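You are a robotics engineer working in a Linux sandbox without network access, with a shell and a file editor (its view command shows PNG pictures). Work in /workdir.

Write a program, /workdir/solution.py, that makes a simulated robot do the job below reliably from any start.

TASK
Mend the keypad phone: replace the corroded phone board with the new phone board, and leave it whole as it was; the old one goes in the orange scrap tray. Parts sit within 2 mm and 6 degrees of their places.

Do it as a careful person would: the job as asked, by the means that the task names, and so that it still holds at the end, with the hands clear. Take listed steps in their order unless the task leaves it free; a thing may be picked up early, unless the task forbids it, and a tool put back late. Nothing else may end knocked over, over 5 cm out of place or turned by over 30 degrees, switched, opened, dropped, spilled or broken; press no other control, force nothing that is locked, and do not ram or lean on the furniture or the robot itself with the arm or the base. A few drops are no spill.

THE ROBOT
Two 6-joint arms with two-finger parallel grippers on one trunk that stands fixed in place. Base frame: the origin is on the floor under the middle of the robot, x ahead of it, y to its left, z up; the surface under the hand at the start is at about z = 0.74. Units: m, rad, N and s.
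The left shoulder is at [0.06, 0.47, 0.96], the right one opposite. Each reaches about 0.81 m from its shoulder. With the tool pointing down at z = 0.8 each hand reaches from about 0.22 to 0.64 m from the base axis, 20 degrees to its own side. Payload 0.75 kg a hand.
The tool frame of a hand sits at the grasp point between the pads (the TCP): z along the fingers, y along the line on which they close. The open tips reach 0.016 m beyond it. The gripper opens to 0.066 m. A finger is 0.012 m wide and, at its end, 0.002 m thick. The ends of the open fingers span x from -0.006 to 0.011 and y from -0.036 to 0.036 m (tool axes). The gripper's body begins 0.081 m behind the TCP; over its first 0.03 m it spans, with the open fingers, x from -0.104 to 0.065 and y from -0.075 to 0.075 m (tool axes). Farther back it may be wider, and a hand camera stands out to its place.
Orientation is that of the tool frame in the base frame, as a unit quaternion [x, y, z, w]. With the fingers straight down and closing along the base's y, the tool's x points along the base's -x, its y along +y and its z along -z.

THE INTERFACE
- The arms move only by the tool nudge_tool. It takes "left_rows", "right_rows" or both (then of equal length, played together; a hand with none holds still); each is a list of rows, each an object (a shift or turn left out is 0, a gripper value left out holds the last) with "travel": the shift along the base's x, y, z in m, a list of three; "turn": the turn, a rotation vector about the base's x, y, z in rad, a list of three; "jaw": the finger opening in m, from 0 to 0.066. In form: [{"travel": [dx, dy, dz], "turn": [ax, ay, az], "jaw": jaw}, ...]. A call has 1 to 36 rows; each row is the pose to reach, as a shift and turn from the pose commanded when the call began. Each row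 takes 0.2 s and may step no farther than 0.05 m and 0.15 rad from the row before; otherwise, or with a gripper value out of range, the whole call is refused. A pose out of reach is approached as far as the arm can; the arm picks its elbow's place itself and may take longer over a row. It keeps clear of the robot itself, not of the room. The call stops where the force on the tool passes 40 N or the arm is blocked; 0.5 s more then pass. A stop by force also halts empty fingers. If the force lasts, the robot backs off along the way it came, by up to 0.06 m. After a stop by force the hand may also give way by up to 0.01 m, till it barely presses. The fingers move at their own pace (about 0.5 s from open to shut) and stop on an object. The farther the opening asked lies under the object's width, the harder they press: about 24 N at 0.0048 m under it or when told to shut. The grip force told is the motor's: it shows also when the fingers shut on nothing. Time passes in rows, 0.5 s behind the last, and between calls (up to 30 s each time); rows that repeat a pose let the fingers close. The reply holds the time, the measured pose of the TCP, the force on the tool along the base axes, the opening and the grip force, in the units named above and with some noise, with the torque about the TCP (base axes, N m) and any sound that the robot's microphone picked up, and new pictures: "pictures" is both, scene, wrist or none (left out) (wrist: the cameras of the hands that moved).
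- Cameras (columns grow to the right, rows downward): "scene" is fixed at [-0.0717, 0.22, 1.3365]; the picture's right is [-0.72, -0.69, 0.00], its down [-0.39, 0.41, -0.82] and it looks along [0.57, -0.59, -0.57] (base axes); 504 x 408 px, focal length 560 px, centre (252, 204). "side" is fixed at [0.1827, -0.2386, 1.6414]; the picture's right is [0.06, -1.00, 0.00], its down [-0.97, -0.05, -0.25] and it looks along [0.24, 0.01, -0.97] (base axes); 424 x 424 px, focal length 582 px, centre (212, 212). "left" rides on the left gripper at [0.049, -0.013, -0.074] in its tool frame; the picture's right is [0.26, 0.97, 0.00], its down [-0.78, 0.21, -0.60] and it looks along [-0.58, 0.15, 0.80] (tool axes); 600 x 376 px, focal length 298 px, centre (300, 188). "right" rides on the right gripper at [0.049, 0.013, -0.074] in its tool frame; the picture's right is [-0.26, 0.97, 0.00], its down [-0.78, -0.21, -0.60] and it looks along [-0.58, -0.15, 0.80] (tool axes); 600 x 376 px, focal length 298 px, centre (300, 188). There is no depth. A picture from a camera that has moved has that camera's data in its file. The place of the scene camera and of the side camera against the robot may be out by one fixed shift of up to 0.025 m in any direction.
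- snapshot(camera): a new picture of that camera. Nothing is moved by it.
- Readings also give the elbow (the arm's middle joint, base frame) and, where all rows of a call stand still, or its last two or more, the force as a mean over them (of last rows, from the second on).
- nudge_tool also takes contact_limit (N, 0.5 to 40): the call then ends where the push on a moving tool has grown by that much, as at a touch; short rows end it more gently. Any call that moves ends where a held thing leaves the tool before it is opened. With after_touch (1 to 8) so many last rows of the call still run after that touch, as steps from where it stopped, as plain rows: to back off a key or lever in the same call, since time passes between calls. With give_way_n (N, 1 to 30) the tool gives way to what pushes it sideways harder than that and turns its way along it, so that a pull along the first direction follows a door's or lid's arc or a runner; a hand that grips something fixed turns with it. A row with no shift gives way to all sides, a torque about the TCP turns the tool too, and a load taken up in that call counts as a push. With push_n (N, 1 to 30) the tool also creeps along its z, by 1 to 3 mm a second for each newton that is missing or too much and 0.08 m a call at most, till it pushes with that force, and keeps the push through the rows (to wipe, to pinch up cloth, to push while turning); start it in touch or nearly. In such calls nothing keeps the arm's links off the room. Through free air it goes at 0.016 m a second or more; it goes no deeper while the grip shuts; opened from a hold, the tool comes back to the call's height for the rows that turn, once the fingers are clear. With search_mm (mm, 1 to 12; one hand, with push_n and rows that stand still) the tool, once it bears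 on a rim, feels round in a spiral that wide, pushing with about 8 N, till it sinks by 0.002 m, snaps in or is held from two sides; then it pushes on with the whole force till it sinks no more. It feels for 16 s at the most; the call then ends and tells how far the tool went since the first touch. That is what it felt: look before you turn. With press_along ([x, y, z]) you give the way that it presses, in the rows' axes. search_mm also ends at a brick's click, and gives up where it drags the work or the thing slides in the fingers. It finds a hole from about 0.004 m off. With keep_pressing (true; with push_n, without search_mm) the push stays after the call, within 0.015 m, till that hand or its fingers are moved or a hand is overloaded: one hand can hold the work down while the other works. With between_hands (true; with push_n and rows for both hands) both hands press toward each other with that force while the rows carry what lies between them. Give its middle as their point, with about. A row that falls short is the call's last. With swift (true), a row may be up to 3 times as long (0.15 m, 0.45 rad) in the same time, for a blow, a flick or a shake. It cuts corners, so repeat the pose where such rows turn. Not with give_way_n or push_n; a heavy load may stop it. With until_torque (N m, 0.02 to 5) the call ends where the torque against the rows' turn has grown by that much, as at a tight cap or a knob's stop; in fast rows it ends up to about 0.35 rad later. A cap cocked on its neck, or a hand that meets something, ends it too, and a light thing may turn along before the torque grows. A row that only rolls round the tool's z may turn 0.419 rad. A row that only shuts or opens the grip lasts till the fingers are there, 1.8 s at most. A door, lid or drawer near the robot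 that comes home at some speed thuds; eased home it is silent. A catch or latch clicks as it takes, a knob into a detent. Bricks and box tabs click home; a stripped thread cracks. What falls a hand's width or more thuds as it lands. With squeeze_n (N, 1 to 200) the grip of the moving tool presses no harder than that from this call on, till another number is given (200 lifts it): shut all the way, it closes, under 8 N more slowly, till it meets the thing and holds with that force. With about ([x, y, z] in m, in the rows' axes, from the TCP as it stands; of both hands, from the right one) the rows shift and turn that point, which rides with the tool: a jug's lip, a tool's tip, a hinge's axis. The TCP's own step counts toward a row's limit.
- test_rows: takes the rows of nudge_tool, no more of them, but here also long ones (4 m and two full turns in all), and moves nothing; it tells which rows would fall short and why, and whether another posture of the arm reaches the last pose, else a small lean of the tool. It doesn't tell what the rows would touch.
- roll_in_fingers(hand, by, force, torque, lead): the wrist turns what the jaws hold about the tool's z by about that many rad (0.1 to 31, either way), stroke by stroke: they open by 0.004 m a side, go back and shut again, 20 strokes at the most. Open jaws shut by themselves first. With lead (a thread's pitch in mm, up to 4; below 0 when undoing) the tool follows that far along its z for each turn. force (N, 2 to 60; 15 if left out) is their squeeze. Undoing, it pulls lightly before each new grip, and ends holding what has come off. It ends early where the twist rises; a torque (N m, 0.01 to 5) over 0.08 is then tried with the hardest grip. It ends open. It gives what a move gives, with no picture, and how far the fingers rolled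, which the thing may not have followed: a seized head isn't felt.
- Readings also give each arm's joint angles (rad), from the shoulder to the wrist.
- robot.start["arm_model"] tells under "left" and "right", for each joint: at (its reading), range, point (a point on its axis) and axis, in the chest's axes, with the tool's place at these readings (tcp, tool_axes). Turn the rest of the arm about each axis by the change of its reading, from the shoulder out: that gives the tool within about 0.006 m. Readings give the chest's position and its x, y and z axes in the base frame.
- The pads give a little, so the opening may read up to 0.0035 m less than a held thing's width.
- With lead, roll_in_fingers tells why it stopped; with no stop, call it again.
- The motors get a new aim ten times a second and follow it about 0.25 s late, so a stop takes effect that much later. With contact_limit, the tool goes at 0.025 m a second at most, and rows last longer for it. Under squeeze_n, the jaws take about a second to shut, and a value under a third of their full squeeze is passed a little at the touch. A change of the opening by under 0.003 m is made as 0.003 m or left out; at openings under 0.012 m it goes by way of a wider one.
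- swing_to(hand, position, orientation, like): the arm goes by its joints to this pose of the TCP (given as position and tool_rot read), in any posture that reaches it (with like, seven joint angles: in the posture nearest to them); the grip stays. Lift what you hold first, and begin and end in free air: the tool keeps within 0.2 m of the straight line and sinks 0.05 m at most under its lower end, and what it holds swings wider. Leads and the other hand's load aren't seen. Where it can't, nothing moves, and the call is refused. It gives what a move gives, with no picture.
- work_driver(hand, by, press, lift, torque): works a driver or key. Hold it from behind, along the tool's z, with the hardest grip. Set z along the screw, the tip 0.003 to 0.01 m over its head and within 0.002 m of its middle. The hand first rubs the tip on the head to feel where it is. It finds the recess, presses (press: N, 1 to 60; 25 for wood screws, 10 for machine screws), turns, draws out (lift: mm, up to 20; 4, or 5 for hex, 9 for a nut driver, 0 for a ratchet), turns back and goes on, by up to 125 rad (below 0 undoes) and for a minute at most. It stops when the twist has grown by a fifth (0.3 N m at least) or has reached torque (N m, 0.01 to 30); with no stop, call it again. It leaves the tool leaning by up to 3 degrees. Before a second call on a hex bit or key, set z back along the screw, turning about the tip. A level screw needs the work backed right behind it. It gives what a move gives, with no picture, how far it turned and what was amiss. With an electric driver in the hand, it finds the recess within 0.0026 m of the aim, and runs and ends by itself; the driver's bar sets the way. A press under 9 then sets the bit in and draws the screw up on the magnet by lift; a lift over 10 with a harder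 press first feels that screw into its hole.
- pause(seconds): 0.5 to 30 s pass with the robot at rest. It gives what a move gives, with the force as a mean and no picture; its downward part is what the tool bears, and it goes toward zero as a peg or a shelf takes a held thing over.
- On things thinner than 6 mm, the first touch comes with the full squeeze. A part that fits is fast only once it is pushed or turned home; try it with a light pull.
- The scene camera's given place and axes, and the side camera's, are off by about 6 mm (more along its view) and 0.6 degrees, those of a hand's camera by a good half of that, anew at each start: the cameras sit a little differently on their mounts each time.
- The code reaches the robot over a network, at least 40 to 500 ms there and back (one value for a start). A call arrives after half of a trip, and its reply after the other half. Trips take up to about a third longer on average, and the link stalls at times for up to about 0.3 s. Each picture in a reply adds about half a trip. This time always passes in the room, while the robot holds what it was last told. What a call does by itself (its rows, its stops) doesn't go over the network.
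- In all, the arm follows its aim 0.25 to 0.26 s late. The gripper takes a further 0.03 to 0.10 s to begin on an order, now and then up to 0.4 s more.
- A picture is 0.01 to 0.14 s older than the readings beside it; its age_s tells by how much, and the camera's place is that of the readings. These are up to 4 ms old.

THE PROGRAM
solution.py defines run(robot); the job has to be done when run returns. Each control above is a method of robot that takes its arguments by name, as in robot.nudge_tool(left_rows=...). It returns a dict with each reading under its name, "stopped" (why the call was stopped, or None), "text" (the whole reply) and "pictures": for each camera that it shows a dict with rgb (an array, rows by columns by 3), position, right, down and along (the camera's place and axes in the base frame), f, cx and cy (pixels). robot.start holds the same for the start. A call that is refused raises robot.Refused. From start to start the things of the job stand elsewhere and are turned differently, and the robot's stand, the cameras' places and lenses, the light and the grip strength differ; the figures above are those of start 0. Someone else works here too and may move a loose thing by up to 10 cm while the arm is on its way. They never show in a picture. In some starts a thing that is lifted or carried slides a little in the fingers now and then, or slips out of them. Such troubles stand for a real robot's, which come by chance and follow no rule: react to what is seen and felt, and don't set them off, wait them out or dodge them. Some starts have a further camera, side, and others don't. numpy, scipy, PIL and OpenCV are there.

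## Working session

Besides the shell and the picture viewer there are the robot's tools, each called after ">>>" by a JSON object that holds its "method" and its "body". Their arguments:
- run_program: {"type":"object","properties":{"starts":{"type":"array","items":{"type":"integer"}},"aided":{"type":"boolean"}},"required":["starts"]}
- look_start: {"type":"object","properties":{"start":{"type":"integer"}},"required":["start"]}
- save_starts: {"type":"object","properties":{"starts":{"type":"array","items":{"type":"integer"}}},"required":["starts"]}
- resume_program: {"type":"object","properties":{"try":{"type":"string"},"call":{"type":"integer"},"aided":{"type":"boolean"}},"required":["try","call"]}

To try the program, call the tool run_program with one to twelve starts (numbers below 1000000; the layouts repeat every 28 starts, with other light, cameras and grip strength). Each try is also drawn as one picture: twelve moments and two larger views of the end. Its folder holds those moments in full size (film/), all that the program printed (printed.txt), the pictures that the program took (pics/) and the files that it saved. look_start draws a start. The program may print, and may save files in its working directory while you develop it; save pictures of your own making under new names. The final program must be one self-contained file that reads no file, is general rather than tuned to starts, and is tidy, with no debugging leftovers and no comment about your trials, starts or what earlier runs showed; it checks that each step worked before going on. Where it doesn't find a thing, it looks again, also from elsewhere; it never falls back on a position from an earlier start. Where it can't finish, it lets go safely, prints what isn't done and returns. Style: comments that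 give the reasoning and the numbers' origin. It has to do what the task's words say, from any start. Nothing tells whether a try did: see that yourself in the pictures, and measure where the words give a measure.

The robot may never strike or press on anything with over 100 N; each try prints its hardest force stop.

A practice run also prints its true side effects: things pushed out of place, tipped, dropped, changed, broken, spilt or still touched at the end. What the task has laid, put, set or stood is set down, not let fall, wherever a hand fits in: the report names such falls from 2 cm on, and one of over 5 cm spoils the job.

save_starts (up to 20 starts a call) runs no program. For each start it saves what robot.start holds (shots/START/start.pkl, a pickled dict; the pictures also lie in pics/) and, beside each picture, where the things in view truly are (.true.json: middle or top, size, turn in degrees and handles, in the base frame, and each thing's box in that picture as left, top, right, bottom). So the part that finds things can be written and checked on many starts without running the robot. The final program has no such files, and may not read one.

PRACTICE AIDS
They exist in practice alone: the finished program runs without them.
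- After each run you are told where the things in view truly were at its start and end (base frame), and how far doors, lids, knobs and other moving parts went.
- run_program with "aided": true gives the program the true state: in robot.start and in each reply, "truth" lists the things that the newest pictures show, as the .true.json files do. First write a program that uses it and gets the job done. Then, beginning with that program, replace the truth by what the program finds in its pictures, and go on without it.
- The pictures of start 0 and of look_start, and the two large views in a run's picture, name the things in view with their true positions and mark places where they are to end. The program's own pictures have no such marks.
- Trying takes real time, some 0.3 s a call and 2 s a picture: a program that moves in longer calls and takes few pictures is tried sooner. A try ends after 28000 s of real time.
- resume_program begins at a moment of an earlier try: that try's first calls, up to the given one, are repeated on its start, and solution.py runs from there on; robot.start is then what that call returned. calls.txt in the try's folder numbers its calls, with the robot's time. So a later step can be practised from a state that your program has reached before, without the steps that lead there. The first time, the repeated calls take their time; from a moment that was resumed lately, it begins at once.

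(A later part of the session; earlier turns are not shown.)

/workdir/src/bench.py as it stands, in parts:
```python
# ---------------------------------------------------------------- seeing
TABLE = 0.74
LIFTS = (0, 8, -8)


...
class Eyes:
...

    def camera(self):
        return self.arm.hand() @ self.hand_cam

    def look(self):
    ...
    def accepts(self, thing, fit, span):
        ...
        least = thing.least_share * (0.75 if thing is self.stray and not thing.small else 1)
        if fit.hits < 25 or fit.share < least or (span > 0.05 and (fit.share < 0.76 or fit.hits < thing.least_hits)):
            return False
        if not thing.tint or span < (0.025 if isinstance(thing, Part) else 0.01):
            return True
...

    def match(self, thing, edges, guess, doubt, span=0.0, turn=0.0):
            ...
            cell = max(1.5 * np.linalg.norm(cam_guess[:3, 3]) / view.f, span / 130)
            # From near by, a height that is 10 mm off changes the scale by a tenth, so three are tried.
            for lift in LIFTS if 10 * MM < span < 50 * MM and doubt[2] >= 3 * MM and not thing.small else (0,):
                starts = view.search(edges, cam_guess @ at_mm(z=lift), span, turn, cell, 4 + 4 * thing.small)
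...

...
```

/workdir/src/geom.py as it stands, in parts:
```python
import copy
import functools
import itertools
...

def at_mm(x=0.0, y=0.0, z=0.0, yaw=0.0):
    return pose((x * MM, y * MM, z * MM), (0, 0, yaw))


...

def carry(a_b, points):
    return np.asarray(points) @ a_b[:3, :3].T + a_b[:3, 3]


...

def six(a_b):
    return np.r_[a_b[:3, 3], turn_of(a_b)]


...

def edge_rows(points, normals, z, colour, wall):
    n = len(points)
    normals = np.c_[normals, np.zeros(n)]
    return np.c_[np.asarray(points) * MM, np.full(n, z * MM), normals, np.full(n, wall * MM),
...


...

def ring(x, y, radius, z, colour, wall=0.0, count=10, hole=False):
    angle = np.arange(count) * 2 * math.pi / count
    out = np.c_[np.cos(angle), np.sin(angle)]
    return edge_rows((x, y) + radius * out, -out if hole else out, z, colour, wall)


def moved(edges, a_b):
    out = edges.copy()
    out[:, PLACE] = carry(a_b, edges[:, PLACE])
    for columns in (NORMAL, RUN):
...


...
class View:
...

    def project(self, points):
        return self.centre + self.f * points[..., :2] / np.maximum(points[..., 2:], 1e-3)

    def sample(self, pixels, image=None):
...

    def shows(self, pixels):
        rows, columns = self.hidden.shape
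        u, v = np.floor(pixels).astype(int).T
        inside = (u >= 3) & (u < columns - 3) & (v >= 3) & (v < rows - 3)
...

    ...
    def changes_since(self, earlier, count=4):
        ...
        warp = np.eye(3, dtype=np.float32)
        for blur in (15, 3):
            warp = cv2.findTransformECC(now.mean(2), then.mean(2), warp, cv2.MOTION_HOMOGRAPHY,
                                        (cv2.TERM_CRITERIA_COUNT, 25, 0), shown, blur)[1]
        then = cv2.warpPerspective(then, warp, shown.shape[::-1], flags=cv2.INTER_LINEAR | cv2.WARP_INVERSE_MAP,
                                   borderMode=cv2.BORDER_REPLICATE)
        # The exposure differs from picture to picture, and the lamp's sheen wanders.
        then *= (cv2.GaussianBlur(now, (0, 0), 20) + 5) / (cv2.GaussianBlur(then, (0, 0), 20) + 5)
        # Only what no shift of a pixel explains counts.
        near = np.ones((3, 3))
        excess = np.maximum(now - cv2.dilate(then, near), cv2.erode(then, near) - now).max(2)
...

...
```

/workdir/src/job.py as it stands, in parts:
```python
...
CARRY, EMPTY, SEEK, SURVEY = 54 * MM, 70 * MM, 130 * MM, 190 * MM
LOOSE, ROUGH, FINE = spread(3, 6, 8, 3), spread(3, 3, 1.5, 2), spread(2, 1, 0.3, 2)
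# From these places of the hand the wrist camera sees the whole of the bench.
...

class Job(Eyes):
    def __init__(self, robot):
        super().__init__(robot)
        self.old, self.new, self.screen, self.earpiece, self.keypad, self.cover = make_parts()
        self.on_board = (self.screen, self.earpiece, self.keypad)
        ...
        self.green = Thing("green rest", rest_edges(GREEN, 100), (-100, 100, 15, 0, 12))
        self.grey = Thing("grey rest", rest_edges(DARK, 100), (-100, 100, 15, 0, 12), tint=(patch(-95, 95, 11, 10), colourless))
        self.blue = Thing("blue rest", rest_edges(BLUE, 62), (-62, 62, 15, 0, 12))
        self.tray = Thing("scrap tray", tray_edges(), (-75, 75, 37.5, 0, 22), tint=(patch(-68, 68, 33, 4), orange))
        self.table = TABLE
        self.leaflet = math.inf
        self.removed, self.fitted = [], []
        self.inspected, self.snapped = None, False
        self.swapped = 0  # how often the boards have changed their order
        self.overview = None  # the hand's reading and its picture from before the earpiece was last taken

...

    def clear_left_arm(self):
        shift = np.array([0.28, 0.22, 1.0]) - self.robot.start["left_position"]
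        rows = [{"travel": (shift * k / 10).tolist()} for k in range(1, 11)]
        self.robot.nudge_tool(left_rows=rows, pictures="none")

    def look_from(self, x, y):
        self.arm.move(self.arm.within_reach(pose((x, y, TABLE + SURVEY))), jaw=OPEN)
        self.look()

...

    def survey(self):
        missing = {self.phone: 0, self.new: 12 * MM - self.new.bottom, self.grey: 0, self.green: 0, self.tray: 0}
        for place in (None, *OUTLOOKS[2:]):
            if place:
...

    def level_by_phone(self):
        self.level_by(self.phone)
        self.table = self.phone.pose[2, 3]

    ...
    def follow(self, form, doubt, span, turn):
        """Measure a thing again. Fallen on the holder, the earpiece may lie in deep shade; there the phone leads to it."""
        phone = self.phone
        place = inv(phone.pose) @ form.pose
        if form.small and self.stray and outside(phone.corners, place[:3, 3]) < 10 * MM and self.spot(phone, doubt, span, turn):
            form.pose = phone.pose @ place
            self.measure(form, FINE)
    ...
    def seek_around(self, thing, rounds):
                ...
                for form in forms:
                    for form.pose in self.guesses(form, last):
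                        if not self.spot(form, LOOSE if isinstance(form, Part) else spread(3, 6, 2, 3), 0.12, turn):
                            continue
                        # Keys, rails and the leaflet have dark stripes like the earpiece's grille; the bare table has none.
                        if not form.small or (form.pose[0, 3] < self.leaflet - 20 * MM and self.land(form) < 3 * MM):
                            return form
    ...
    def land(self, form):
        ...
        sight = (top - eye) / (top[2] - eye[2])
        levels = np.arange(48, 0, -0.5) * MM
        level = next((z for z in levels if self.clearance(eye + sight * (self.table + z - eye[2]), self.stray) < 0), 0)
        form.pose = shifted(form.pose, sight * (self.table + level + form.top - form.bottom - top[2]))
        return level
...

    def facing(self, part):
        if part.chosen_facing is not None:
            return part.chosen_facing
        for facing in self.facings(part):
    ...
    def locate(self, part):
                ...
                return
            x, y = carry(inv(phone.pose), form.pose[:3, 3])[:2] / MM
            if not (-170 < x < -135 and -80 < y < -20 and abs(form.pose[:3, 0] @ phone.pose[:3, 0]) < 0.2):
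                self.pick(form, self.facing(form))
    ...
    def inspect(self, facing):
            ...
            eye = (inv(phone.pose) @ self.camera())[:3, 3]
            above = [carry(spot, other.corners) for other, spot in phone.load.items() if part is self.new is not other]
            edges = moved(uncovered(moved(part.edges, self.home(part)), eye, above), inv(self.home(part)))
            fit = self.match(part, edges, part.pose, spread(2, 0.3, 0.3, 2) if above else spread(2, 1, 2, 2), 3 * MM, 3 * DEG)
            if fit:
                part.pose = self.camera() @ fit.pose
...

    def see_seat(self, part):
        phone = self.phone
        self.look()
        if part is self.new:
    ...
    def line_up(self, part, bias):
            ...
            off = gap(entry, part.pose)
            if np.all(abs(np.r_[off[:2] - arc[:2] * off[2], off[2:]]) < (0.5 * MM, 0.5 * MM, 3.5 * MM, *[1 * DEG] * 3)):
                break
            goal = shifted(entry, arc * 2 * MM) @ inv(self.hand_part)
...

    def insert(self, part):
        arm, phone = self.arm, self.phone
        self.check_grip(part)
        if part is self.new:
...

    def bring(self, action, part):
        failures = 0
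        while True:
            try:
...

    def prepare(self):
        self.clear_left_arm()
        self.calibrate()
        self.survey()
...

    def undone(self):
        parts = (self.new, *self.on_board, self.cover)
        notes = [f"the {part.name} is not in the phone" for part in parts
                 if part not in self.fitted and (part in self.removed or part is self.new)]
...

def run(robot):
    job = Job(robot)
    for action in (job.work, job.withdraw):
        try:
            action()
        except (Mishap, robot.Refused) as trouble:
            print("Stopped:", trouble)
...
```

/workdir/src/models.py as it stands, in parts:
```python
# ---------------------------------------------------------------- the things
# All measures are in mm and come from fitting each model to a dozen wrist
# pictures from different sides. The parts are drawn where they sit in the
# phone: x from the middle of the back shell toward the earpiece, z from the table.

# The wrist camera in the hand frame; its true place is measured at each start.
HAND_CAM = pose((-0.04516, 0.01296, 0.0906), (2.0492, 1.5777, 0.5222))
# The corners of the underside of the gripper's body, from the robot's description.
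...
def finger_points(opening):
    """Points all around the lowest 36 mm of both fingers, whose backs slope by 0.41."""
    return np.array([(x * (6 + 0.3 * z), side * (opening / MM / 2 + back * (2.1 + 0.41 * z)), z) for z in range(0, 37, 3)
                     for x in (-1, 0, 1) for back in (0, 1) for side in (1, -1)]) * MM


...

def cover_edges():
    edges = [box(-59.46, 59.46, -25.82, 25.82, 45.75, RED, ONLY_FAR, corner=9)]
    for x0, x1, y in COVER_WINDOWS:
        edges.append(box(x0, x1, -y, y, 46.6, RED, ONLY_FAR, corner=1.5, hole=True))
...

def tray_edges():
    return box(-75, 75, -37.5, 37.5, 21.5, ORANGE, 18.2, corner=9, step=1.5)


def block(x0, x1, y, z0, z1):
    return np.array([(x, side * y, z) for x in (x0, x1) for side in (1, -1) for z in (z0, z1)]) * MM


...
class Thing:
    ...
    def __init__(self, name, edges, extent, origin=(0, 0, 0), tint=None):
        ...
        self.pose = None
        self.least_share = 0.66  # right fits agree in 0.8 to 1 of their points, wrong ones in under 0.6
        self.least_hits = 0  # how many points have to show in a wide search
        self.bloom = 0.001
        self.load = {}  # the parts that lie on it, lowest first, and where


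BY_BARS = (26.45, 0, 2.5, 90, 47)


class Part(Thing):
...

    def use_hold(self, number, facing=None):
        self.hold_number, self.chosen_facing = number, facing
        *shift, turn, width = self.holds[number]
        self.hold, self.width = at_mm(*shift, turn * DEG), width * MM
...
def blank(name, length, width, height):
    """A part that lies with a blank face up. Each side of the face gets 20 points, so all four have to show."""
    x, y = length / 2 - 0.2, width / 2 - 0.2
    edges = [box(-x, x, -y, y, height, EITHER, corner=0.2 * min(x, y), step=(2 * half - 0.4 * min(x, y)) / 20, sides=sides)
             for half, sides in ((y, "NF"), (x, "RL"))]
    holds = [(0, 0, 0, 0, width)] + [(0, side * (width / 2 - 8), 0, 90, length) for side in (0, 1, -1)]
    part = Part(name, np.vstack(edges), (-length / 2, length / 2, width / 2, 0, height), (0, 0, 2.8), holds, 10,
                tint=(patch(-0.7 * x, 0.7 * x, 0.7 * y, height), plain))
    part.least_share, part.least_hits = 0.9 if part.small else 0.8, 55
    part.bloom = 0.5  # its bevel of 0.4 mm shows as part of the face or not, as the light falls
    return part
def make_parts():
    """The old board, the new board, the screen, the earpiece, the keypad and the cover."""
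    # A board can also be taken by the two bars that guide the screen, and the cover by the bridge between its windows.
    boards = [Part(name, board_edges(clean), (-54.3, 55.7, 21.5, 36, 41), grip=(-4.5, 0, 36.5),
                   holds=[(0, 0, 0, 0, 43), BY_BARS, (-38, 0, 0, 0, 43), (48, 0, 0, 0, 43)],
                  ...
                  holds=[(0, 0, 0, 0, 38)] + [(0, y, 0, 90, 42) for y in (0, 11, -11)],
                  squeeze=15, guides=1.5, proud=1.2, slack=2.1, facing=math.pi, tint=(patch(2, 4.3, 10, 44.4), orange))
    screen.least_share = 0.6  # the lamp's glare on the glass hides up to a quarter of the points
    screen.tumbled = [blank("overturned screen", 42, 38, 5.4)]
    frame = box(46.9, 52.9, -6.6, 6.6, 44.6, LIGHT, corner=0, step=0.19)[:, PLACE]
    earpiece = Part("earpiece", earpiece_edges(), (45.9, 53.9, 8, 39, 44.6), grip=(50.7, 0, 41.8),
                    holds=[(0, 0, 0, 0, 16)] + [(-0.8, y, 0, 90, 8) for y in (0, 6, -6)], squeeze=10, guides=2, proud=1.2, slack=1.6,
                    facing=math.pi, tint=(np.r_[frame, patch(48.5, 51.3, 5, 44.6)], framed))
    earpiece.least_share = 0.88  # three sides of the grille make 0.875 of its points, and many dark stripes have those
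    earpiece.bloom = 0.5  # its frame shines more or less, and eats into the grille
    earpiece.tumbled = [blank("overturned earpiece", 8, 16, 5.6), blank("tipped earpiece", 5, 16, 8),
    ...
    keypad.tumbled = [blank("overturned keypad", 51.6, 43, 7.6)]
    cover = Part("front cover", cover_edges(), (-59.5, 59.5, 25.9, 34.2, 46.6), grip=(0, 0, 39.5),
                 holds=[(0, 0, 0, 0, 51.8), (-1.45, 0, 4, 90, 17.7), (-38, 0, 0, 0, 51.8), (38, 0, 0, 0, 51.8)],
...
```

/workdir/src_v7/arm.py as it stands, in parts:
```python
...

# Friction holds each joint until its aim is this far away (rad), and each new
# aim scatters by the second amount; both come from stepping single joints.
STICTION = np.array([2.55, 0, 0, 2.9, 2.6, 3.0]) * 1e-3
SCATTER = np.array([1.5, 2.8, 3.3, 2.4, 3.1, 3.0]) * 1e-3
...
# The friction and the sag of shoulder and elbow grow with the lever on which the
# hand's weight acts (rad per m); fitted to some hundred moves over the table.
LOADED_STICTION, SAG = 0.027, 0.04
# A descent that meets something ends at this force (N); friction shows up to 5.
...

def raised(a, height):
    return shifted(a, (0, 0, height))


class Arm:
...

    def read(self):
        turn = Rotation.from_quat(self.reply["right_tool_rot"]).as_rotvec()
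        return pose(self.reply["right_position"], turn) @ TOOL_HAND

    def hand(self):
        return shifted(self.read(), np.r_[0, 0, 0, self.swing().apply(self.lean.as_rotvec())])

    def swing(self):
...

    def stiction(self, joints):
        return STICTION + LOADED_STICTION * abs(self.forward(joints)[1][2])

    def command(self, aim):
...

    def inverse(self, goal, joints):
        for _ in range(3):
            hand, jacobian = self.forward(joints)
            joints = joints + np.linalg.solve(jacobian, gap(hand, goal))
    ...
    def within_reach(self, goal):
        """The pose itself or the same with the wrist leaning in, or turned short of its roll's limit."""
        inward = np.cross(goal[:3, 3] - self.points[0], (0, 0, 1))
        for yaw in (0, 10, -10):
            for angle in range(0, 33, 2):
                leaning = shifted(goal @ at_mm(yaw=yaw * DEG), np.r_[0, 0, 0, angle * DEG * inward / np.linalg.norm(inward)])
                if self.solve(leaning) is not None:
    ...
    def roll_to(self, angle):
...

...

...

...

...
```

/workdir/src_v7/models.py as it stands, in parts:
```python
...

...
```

```bash
cd /workdir && cp -r src /tmp/src_before && python3 - <<'E'
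def edit(name,pairs):
    s=open('src/%s.py'%name).read()
    for old,new in pairs:
        assert s.count(old)==1,(name,s.count(old),old)
        s=s.replace(old,new)
    open('src/%s.py'%name,'w').write(s)

edit('geom',[
('''import copy
''','''"""Mend the keypad phone: swap its corroded board for the new one.

The phone is a stack: back shell (clamped in a holder), board, screen, earpiece,
keypad, front cover. The right hand takes the parts off from the top down and
lays them aside, puts the old board in the scrap tray, builds the stack up again
on the new board and presses the cover home.

The parts have about 1 mm of play in their guides, while the arm's readings are
off by several mm and degrees. So the fingers, the part and its seat are measured
together in the wrist camera's pictures, by fitting edge models to them, and the
last mm of each descent are made by feel.
"""
import copy
'''),
('''def at_mm(x=0.0, y=0.0, z=0.0, yaw=0.0):
''','''def at_mm(x=0.0, y=0.0, z=0.0, yaw=0.0):
    """A level pose with its origin given in mm."""
'''),
('''def carry(a_b, points):
''','''def carry(a_b, points):
    """Points of frame b in frame a."""
'''),
('''def six(a_b):
''','''def six(a_b):
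    """A pose as its shift and its rotation vector."""
'''),
('''def edge_rows(points, normals, z, colour, wall):
''','''def edge_rows(points, normals, z, colour, wall):
    """Level edge points at height z (mm)."""
'''),
('''def ring(x, y, radius, z, colour, wall=0.0, count=10, hole=False):
''','''def ring(x, y, radius, z, colour, wall=0.0, count=10, hole=False):
    """The outline of a disc or of a round hole."""
'''),
('''def moved(edges, a_b):
''','''def moved(edges, a_b):
    """An edge model of frame b in frame a."""
'''),
('''    def project(self, points):
''','''    def project(self, points):
        """The pixels of points that are given in the camera's frame."""
'''),
('''    def shows(self, pixels):
''','''    def shows(self, pixels):
        """Which of these pixels lie in the picture and are not hidden."""
'''),
('''        for blur in (15, 3):
            warp = cv2.findTransformECC(now.mean(2), then.mean(2), warp, cv2.MOTION_HOMOGRAPHY,
                                        (cv2.TERM_CRITERIA_COUNT, 25, 0), shown, blur)[1]
        then = cv2.warpPerspective(then, warp, shown.shape[::-1], flags=cv2.INTER_LINEAR | cv2.WARP_INVERSE_MAP,
                                   borderMode=cv2.BORDER_REPLICATE)
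''','''        try:
            for blur in (15, 3):
                warp = cv2.findTransformECC(now.mean(2), then.mean(2), warp, cv2.MOTION_HOMOGRAPHY,
                                            (cv2.TERM_CRITERIA_COUNT, 25, 0), shown, blur)[1]
        except cv2.error:  # the two pictures cannot be laid over each other
            return []
        then = cv2.warpPerspective(then, warp, shown.shape[::-1], borderMode=cv2.BORDER_REPLICATE,
                                   flags=cv2.INTER_LINEAR | cv2.WARP_INVERSE_MAP)
'''),
('''        # Only what no shift of a pixel explains counts.
''','''        # Only what neither grain (3 grey levels) nor a shift of a pixel explains counts.
        # It is summed over about the earpiece's size in the picture.
'''),
])

edit('arm',[
('''# Friction holds each joint until its aim is this far away (rad), and each new
# aim scatters by the second amount; both come from stepping single joints.
''','''# Friction holds each joint until its aim is this far away (rad), and each new
# aim scatters by the second amount; both are measured on single joints.
'''),
('''# hand's weight acts (rad per m); fitted to some hundred moves over the table.
''','''# hand's weight acts (rad per m); a straight line fitted to the joints' readings.
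'''),
('''def raised(a, height):
''','''def raised(a, height):
    """Pose a, higher by so much."""
'''),
('''    def read(self):
''','''    def read(self):
        """The hand's pose as the motors tell it."""
'''),
('''    def hand(self):
''','''    def hand(self):
        """The hand's pose with its attitude corrected."""
'''),
('''    def stiction(self, joints):
''','''    def stiction(self, joints):
        """How far each joint trails its aim in this posture."""
'''),
('''    def inverse(self, goal, joints):
''','''    def inverse(self, goal, joints):
        """Newton's steps from these joint angles to those of a pose near by."""
'''),
('''        inward = np.cross(goal[:3, 3] - self.points[0], (0, 0, 1))
''','''        inward = np.cross(goal[:3, 3] - self.points[0], (0, 0, 1))
        inward /= np.linalg.norm(inward)
'''),
('''np.r_[0, 0, 0, angle * DEG * inward / np.linalg.norm(inward)])''','''np.r_[0, 0, 0, angle * DEG * inward])'''),
('''        count = math.ceil(abs(step[ROLL]) / 0.14)
''','''        count = math.ceil(abs(step[ROLL]) / 0.14)  # a row may turn 0.15 rad
'''),
('''        count = min(count, 32)
''','''        count = min(count, 32)  # a call takes 36 rows
'''),
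('''    def move(self, goal, pace=0.025, **options):
''','''    def move(self, goal, pace=0.025, **options):
        """Go straight to a pose, by pace in each row; two more rows let the arm catch up."""
'''),
('''            best = (math.inf, None)
            for code in range(1, 64):
''','''            best = (math.inf, None)
            for code in range(1, 64):  # each choice among the six joints
'''),
('''    def relax(self):
''','''    def relax(self):
        """Aim at where the hand is, so that it presses on nothing."""
'''),
('''    def jaws(self, opening, **options):
''','''    def jaws(self, opening, **options):
        """Open or shut the fingers; under squeeze_n that takes about a second, or six rows."""
'''),
])

edit('models',[
('''# All measures are in mm and come from fitting each model to a dozen wrist
# pictures from different sides. The parts are drawn where they sit in the
# phone: x from the middle of the back shell toward the earpiece, z from the table.

# The wrist camera in the hand frame; its true place is measured at each start.
''','''# All measures are in mm and are taken from wrist pictures of each thing from
# several sides. The parts are drawn where they sit in the phone: x from the
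# middle of the back shell toward the earpiece, z from the table.

# The wrist camera in the hand frame, from the robot's description. Its true
# place is measured from the fingers' outlines before the job begins.
'''),
('''    return np.array([(x * (6 + 0.3 * z), side * (opening / MM / 2 + back * (2.1 + 0.41 * z)), z) for z in range(0, 37, 3)
                     for x in (-1, 0, 1) for back in (0, 1) for side in (1, -1)]) * MM
''','''    return np.array([(x * (6 + 0.3 * z), side * (opening / MM / 2 + back * (2.1 + 0.41 * z)), z)
                     for z in range(0, 37, 3) for x in (-1, 0, 1) for back in (0, 1) for side in (1, -1)]) * MM
'''),
('''def cover_edges():
''','''def cover_edges():
    """The red outline and the two windows."""
'''),
('''def tray_edges():
''','''def tray_edges():
    """The orange rim."""
'''),
('''def block(x0, x1, y, z0, z1):
''','''def block(x0, x1, y, z0, z1):
    """The corners of a block that reaches from -y to y; mm in, m out."""
'''),
('''        self.least_share = 0.66  # right fits agree in 0.8 to 1 of their points, wrong ones in under 0.6
        self.least_hits = 0  # how many points have to show in a wide search
        self.bloom = 0.001
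''','''        self.least_share = 0.66  # a right fit agrees in 0.8 to 1 of its points, a wrong one in under 0.6
        self.least_hits = 0  # how many points have to agree in a wide search
        self.bloom = 0.001  # see View.fit
'''),
('''BY_BARS = (26.45, 0, 2.5, 90, 47)
''','''# The hold of a board by the two bars that guide the screen.
BY_BARS = (26.45, 0, 2.5, 90, 47)
'''),
('''    def use_hold(self, number, facing=None):
''','''    def use_hold(self, number, facing=None):
        """Grip it by this hold from now on. The spare holds are for tight places, so the jaws open less."""
'''),
('''    """A part that lies with a blank face up. Each side of the face gets 20 points, so all four have to show."""
    x, y = length / 2 - 0.2, width / 2 - 0.2
    edges = [box(-x, x, -y, y, height, EITHER, corner=0.2 * min(x, y), step=(2 * half - 0.4 * min(x, y)) / 20, sides=sides)
             for half, sides in ((y, "NF"), (x, "RL"))]
''','''    """A part that lies with a blank face up. Each side of the face gets 20 points, so they count alike."""
    x, y = length / 2 - 0.2, width / 2 - 0.2
    corner = 0.2 * min(x, y)
    edges = [box(-x, x, -y, y, height, EITHER, corner=corner, step=(half - corner) / 10, sides=sides)
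             for half, sides in ((y, "NF"), (x, "RL"))]
'''),
('''    part.least_share, part.least_hits = 0.9 if part.small else 0.8, 55
''','''    part.least_share = 0.9 if part.small else 0.8
    part.least_hits = 55  # two sides, or 40 points, are found at any corner
'''),
('''    # A board can also be taken by the two bars that guide the screen, and the cover by the bridge between its windows.
''',''),
('''                  squeeze=15, guides=1.5, proud=1.2, slack=2.1, facing=math.pi, tint=(patch(2, 4.3, 10, 44.4), orange))
''','''                  squeeze=15, guides=1.5, proud=1.2, slack=2.1,
                  facing=math.pi, tint=(patch(2, 4.3, 10, 44.4), orange))
'''),
('''for y in (0, 6, -6)], squeeze=10, guides=2, proud=1.2, slack=1.6,
''','''for y in (0, 6, -6)],
                    squeeze=10, guides=2, proud=1.2, slack=1.6,
'''),
('''    earpiece.least_share = 0.88  # three sides of the grille make 0.875 of its points, and many dark stripes have those
''','''    earpiece.least_share = 0.88  # many dark stripes have three of the grille's sides, 0.875 of its points
'''),
('''    cover = Part("front cover",''','''    # The cover's second hold is by the bridge between its windows.
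    cover = Part("front cover",'''),
])

edit('bench',[
('''TABLE = 0.74
LIFTS = (0, 8, -8)
''','''TABLE = 0.74  # about; the phone's holder shows its true height
# From near by, a height that is 10 mm off changes the scale by a tenth, so a search tries three (mm).
LIFTS = (0, 8, -8)
'''),
('''            # From near by, a height that is 10 mm off changes the scale by a tenth, so three are tried.
''',''),
('''    def camera(self):
''','''    def camera(self):
        """The wrist camera's pose in the base frame."""
'''),
('''        if fit.hits < 25 or fit.share < least or (span > 0.05 and (fit.share < 0.76 or fit.hits < thing.least_hits)):
            return False
''','''        if fit.hits < 25 or fit.share < least:
            return False
        if span > 0.05 and (fit.share < 0.76 or fit.hits < thing.least_hits):
            return False
'''),
])

edit('job',[
('''LOOSE, ROUGH, FINE = ''','''# How well a pose is known before it is measured: fallen, last seen from elsewhere, just seen.
LOOSE, ROUGH, FINE = '''),
('''class Job(Eyes):
''','''class Job(Eyes):
    """The steps of the repair, and the knowledge of what lies where."""

'''),
('''(-100, 100, 15, 0, 12), tint=(patch(-95, 95, 11, 10), colourless))''','''(-100, 100, 15, 0, 12),
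                          tint=(patch(-95, 95, 11, 10), colourless))'''),
('''        self.leaflet = math.inf
        self.removed, self.fitted = [], []
        self.inspected, self.snapped = None, False
''','''        self.leaflet = math.inf  # the x of its foot
        self.removed, self.fitted = [], []
        self.inspected = None  # the hand's facing from which the phone was last measured
        self.snapped = False
'''),
('''    def clear_left_arm(self):
''','''    def clear_left_arm(self):
        """The left hand begins over the bench; it goes up and to its own side."""
'''),
('''    def look_from(self, x, y):
''','''    def look_from(self, x, y):
        """Take a picture from high over this place."""
'''),
('''    def survey(self):
''','''    def survey(self):
        """Find the phone, the new board (on rails 12 mm high), the two rests and the tray."""
'''),
('''    def level_by_phone(self):
''','''    def level_by_phone(self):
        """The holder stands flat on the table, so it gives the level and the table's height."""
'''),
('''        """Measure a thing again. Fallen on the holder, the earpiece may lie in deep shade; there the phone leads to it."""
''','''        """Measure a thing again. On the holder the earpiece may lie in deep shade; there the phone leads to it."""
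'''),
('''        if form.small and self.stray and outside(phone.corners, place[:3, 3]) < 10 * MM and self.spot(phone, doubt, span, turn):
''','''        shaded = form.small and self.stray and outside(phone.corners, place[:3, 3]) < 10 * MM
        if shaded and self.spot(phone, doubt, span, turn):
'''),
('''                    for form.pose in self.guesses(form, last):
                        if not''','''                    for guess in self.guesses(form, last):
                        form.pose = guess
                        if not'''),
('''                        # Keys, rails and the leaflet have dark stripes like the earpiece's grille; the bare table has none.
''','''                        # Keys, rails and the leaflet have stripes like the earpiece's grille; the table has none.
'''),
('''        levels = np.arange(48, 0, -0.5) * MM
        level = next((z for z in levels if self.clearance(eye + sight * (self.table + z - eye[2]), self.stray) < 0), 0)
''','''        level = next((z for z in np.arange(48, 0, -0.5) * MM
                      if self.clearance(eye + sight * (self.table + z - eye[2]), self.stray) < 0), 0)
'''),
('''    def facing(self, part):
''','''    def facing(self, part):
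        """The hand's pose in a part's frame for the next grip."""
'''),
('''            x, y = carry(inv(phone.pose), form.pose[:3, 3])[:2] / MM
''','''            # It is turned over in the open place, so it has to be brought there first.
            x, y = carry(inv(phone.pose), form.pose[:3, 3])[:2] / MM
'''),
('''            above = [carry(spot, other.corners) for other, spot in phone.load.items() if part is self.new is not other]
''','''            # The new board lies under the other parts; they hide some of it and keep it level.
            above = [carry(spot, other.corners) for other, spot in phone.load.items()
                     if part is self.new and other is not part]
'''),
('''            fit = self.match(part, edges, part.pose, spread(2, 0.3, 0.3, 2) if above else spread(2, 1, 2, 2), 3 * MM, 3 * DEG)
''','''            doubt = spread(2, 0.3, 0.3, 2) if above else spread(2, 1, 2, 2)
            fit = self.match(part, edges, part.pose, doubt, 3 * MM, 3 * DEG)
'''),
('''    def see_seat(self, part):
''','''    def see_seat(self, part):
        """Measure the held part and the phone under it in one picture."""
'''),
('''            if np.all(abs(np.r_[off[:2] - arc[:2] * off[2], off[2:]]) < (0.5 * MM, 0.5 * MM, 3.5 * MM, *[1 * DEG] * 3)):
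''','''            off[:2] -= arc[:2] * off[2]
            if np.all(abs(off) < (0.5 * MM, 0.5 * MM, 3.5 * MM, DEG, DEG, DEG)):
'''),
('''    def insert(self, part):
''','''    def insert(self, part):
        """Put the held part in its seat; if it catches, lift it and aim a little to each side in turn."""
'''),
('''    def bring(self, action, part):
''','''    def bring(self, action, part):
        """Do one step; it may fail up to eight times."""
'''),
('''    def prepare(self):
''','''    def prepare(self):
        """Make room, and find out where everything is."""
'''),
('''    def undone(self):
''','''    def undone(self):
        """What is missing from a mended phone."""
'''),
('''def run(robot):
''','''def run(robot):
    """Do the job; whatever happens, end with the hands clear and tell how it stands."""
'''),
('''except (Mishap, robot.Refused) as trouble:''','''except (Mishap, robot.Refused, np.linalg.LinAlgError) as trouble:'''),
])
E
cat > /tmp/cmp.py <<'E'
import ast,difflib,sys
def norm(d):
    t=ast.parse(''.join(open('%s/%s.py'%(d,n)).read() for n in ('geom','arm','models','bench','job')))
    for n in ast.walk(t):
        if isinstance(n,(ast.FunctionDef,ast.ClassDef,ast.Module)) and ast.get_docstring(n) and len(n.body)>1: n.body=n.body[1:]
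    return ast.unparse(t).split('\n')
for l in difflib.unified_diff(norm(sys.argv[1]),norm('/workdir/src'),n=0,lineterm=''):
    if not l.startswith('@@'): print(l[:170])
E
python3 /tmp/cmp.py /tmp/src_before; awk 'length>118{print FILENAME":"FNR": "length}' src/{geom,arm,models,bench,job}.py
cat > final.sh <<'E'
#!/bin/bash
cd /workdir; cat src/geom.py src/arm.py src/models.py src/bench.py src/job.py > solution.py; python3 -m py_compile solution.py
E
chmod +x final.sh; ./build.sh; sed -n 80,200p dev_run.py | cut -c1-160
```

```text
--- 
+++ 
-        for blur in (15, 3):
-            warp = cv2.findTransformECC(now.mean(2), then.mean(2), warp, cv2.MOTION_HOMOGRAPHY, (cv2.TERM_CRITERIA_COUNT, 25, 0), shown, blur)[1]
-        then = cv2.warpPerspective(then, warp, shown.shape[::-1], flags=cv2.INTER_LINEAR | cv2.WARP_INVERSE_MAP, borderMode=cv2.BORDER_REPLICATE)
+        try:
+            for blur in (15, 3):
+                warp = cv2.findTransformECC(now.mean(2), then.mean(2), warp, cv2.MOTION_HOMOGRAPHY, (cv2.TERM_CRITERIA_COUNT, 25, 0), shown, blur)[1]
+        except cv2.error:
+            return []
+        then = cv2.warpPerspective(then, warp, shown.shape[::-1], borderMode=cv2.BORDER_REPLICATE, flags=cv2.INTER_LINEAR | cv2.WARP_INVERSE_MAP)
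+        inward /= np.linalg.norm(inward)
-                leaning = shifted(goal @ at_mm(yaw=yaw * DEG), np.r_[0, 0, 0, angle * DEG * inward / np.linalg.norm(inward)])
+                leaning = shifted(goal @ at_mm(yaw=yaw * DEG), np.r_[0, 0, 0, angle * DEG * inward])
-    edges = [box(-x, x, -y, y, height, EITHER, corner=0.2 * min(x, y), step=(2 * half - 0.4 * min(x, y)) / 20, sides=sides) for half, sides in ((y, 'NF'), (x, 'RL'))]
+    corner = 0.2 * min(x, y)
+    edges = [box(-x, x, -y, y, height, EITHER, corner=corner, step=(half - corner) / 10, sides=sides) for half, sides in ((y, 'NF'), (x, 'RL'))]
-    part.least_share, part.least_hits = (0.9 if part.small else 0.8, 55)
+    part.least_share = 0.9 if part.small else 0.8
+    part.least_hits = 55
-        if fit.hits < 25 or fit.share < least or (span > 0.05 and (fit.share < 0.76 or fit.hits < thing.least_hits)):
+        if fit.hits < 25 or fit.share < least:
+            return False
+        if span > 0.05 and (fit.share < 0.76 or fit.hits < thing.least_hits):
-        self.inspected, self.snapped = (None, False)
+        self.inspected = None
+        self.snapped = False
-        if form.small and self.stray and (outside(phone.corners, place[:3, 3]) < 10 * MM) and self.spot(phone, doubt, span, turn):
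+        shaded = form.small and self.stray and (outside(phone.corners, place[:3, 3]) < 10 * MM)
+        if shaded and self.spot(phone, doubt, span, turn):
-                    for form.pose in self.guesses(form, last):
+                    for guess in self.guesses(form, last):
+                        form.pose = guess
-        levels = np.arange(48, 0, -0.5) * MM
-        level = next((z for z in levels if self.clearance(eye + sight * (self.table + z - eye[2]), self.stray) < 0), 0)
+        level = next((z for z in np.arange(48, 0, -0.5) * MM if self.clearance(eye + sight * (self.table + z - eye[2]), self.stray) < 0), 0)
-            above = [carry(spot, other.corners) for other, spot in phone.load.items() if part is self.new is not other]
+            above = [carry(spot, other.corners) for other, spot in phone.load.items() if part is self.new and other is not part]
-            fit = self.match(part, edges, part.pose, spread(2, 0.3, 0.3, 2) if above else spread(2, 1, 2, 2), 3 * MM, 3 * DEG)
+            doubt = spread(2, 0.3, 0.3, 2) if above else spread(2, 1, 2, 2)
+            fit = self.match(part, edges, part.pose, doubt, 3 * MM, 3 * DEG)
-            if np.all(abs(np.r_[off[:2] - arc[:2] * off[2], off[2:]]) < (0.5 * MM, 0.5 * MM, 3.5 * MM, *[1 * DEG] * 3)):
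+            off[:2] -= arc[:2] * off[2]
+            if np.all(abs(off) < (0.5 * MM, 0.5 * MM, 3.5 * MM, DEG, DEG, DEG)):
-        except (Mishap, robot.Refused) as trouble:
+        except (Mishap, robot.Refused, np.linalg.LinAlgError) as trouble:
@wrap(Arm,'deepen')
def w_deepen(o,s,d):
    h=s.hand();r=o(s,d);say('    deepen c%d'%N(),s6(gap(h,s.hand())),'b %.1f'%s.bearing());return r
@wrap(Arm,'slide')
def w_rub(o,s,d):
    h=s.hand();r=o(s,d);say('    slide c%d'%N(),d[:2]*1e3,s6(gap(h,s.hand())),'b %.1f'%s.bearing());return r
@wrap(Arm,'correct')
def w_corr(o,s,t):
    o(s,t)
    if t[2]: say('  YAW %.2f'%(t[2]/DEG))
@wrap(Job,'see_seat')
def w_off(o,s,part):
    r=o(s,part)
    if s.held: say('  OFF c%d'%N(),part.name,s6(inv(s.phone.pose@s.home(part))@part.pose),'b %.1f'%s.arm.bearing())
@wrap(Job,'feel_under')
def w_feel(o,s,part):
    z=part.pose[2,3];o(s,part);say('  FELT %.1f'%((part.pose[2,3]-z)*1e3),part.name)
@wrap(Job,'seated')
def w_seated(o,s,part):
    r=o(s,part);off=inv(s.phone.pose@s.home(part))@part.pose
    say('  SEATED',r,'held' if s.held else 'free','%.2f'%(1e3*np.max(carry(off,part.corners)[:,2]-part.corners[:,2])),part.name,s6(off));return r
CL=[]
@wrap(Job,'clearance')
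def w_cl(o,s,p,w):
    r=o(s,p,w)
    if len(p) in(156,186): CL.append(r)
    return r
@wrap(Job,'choose_hold')
def w_ch(o,s,form):
    CL.clear();o(s,form);f=form.chosen_facing
    say('  HOLD',form.name,form.hold_number,form.failed_holds,'first %.1f best %.1f'%(CL[0]*1e3,max(CL)*1e3) if CL else '',s6(inv(s.phone.pose)@form.pose),'' if
_print=print
def print(*a,**k):
    if 'file' not in k: say('PRINT c%d'%N(),*a)
    _print(*[str(x)[:90] for x in a],**k)
def checkpoint(k):
    st={a:(b.pose,{p.name:v for p,v in b.load.items()}) if isinstance(b,Thing) else [p.name for p in b] if isinstance(b,list) else b for a,b in vars(J).items() 
    pickle.dump(dict(k=k,n=N(),st=st,aim=J.arm.aim,var=J.arm.aim_variance,lean=J.arm.lean.as_rotvec(),model=J.robot.start['arm_model'],q=J.arm.joints(),clock=J.
    say('CHECKPOINT',k,'call',N())
def restore(robot):
    import glob
    q=np.array(robot.start['right_joint angles'])[JOINTS];best=None
    for f in sorted(glob.glob('/workdir/runs/*/cp*.pkl')):
        c=pickle.load(open(f,'rb'));d=abs(c['q']-q).max()+abs(c['clock']-robot.start['clock'])*1e-5
        if best is None or d<=best[0]: best=d,c,f
    say('restore',best[2],best[0]);return best[1]
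_run=run;K=0;CP=None
@wrap(Job,'__init__')
def w_jinit(o,s,robot):
    global J
    o(s,robot);J=s
@wrap(Job,'prepare')
def w_prepare(o,s):
    c=CP
    if not c: return o(s)
    names={t.name:t for t in vars(J).values() if isinstance(t,Thing)}
    for a,b in c['st'].items():
        t=getattr(J,a,None)
        if isinstance(t,Thing): t.pose=b[0];t.load={names[n]:v for n,v in b[1].items()}
        else: setattr(J,a,[names[n] for n in b] if isinstance(b,list) else b)
    J.arm.aim=c['aim'];J.arm.aim_variance=c['var'];J.arm.lean=Rotation.from_rotvec(c['lean'])
class Halt(Exception): pass
@wrap(Job,'bring')
def w_bring(o,s,action,part):
    global K
    if not J.held: J.arm.relax();checkpoint(K)
    if K>=STOP: J.withdraw();raise Halt()
    say('STEP',K,part.name);K+=1
    return o(s,action,part)
def run(robot):
    global K,CP
    rec=Rec(robot);t0=time.time()
    if robot.start['clock']>1:
        CP=restore(robot);robot.start['arm_model']=CP['model'];rec.n0=CP['n'];K=CP['k']
    try: _run(rec)
    except Halt: pass
    except Exception as e:
        say(traceback.format_exc());print('CRASH',repr(e)[:200])
    finally:
        print('calls',N(),'pics',len(SHOTS),'%ds'%(time.time()-t0))
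        pickle.dump(SHOTS,open('shots.pkl','wb'));pickle.dump(rec.log,open('log.pkl','wb'))
STOP=99
RNG=np.random.default_rng(os.getpid()+int(time.time()))
DROPS={}   # step -> distance (mm) into the first long carry at which the jaws are opened, to practise recovery
```

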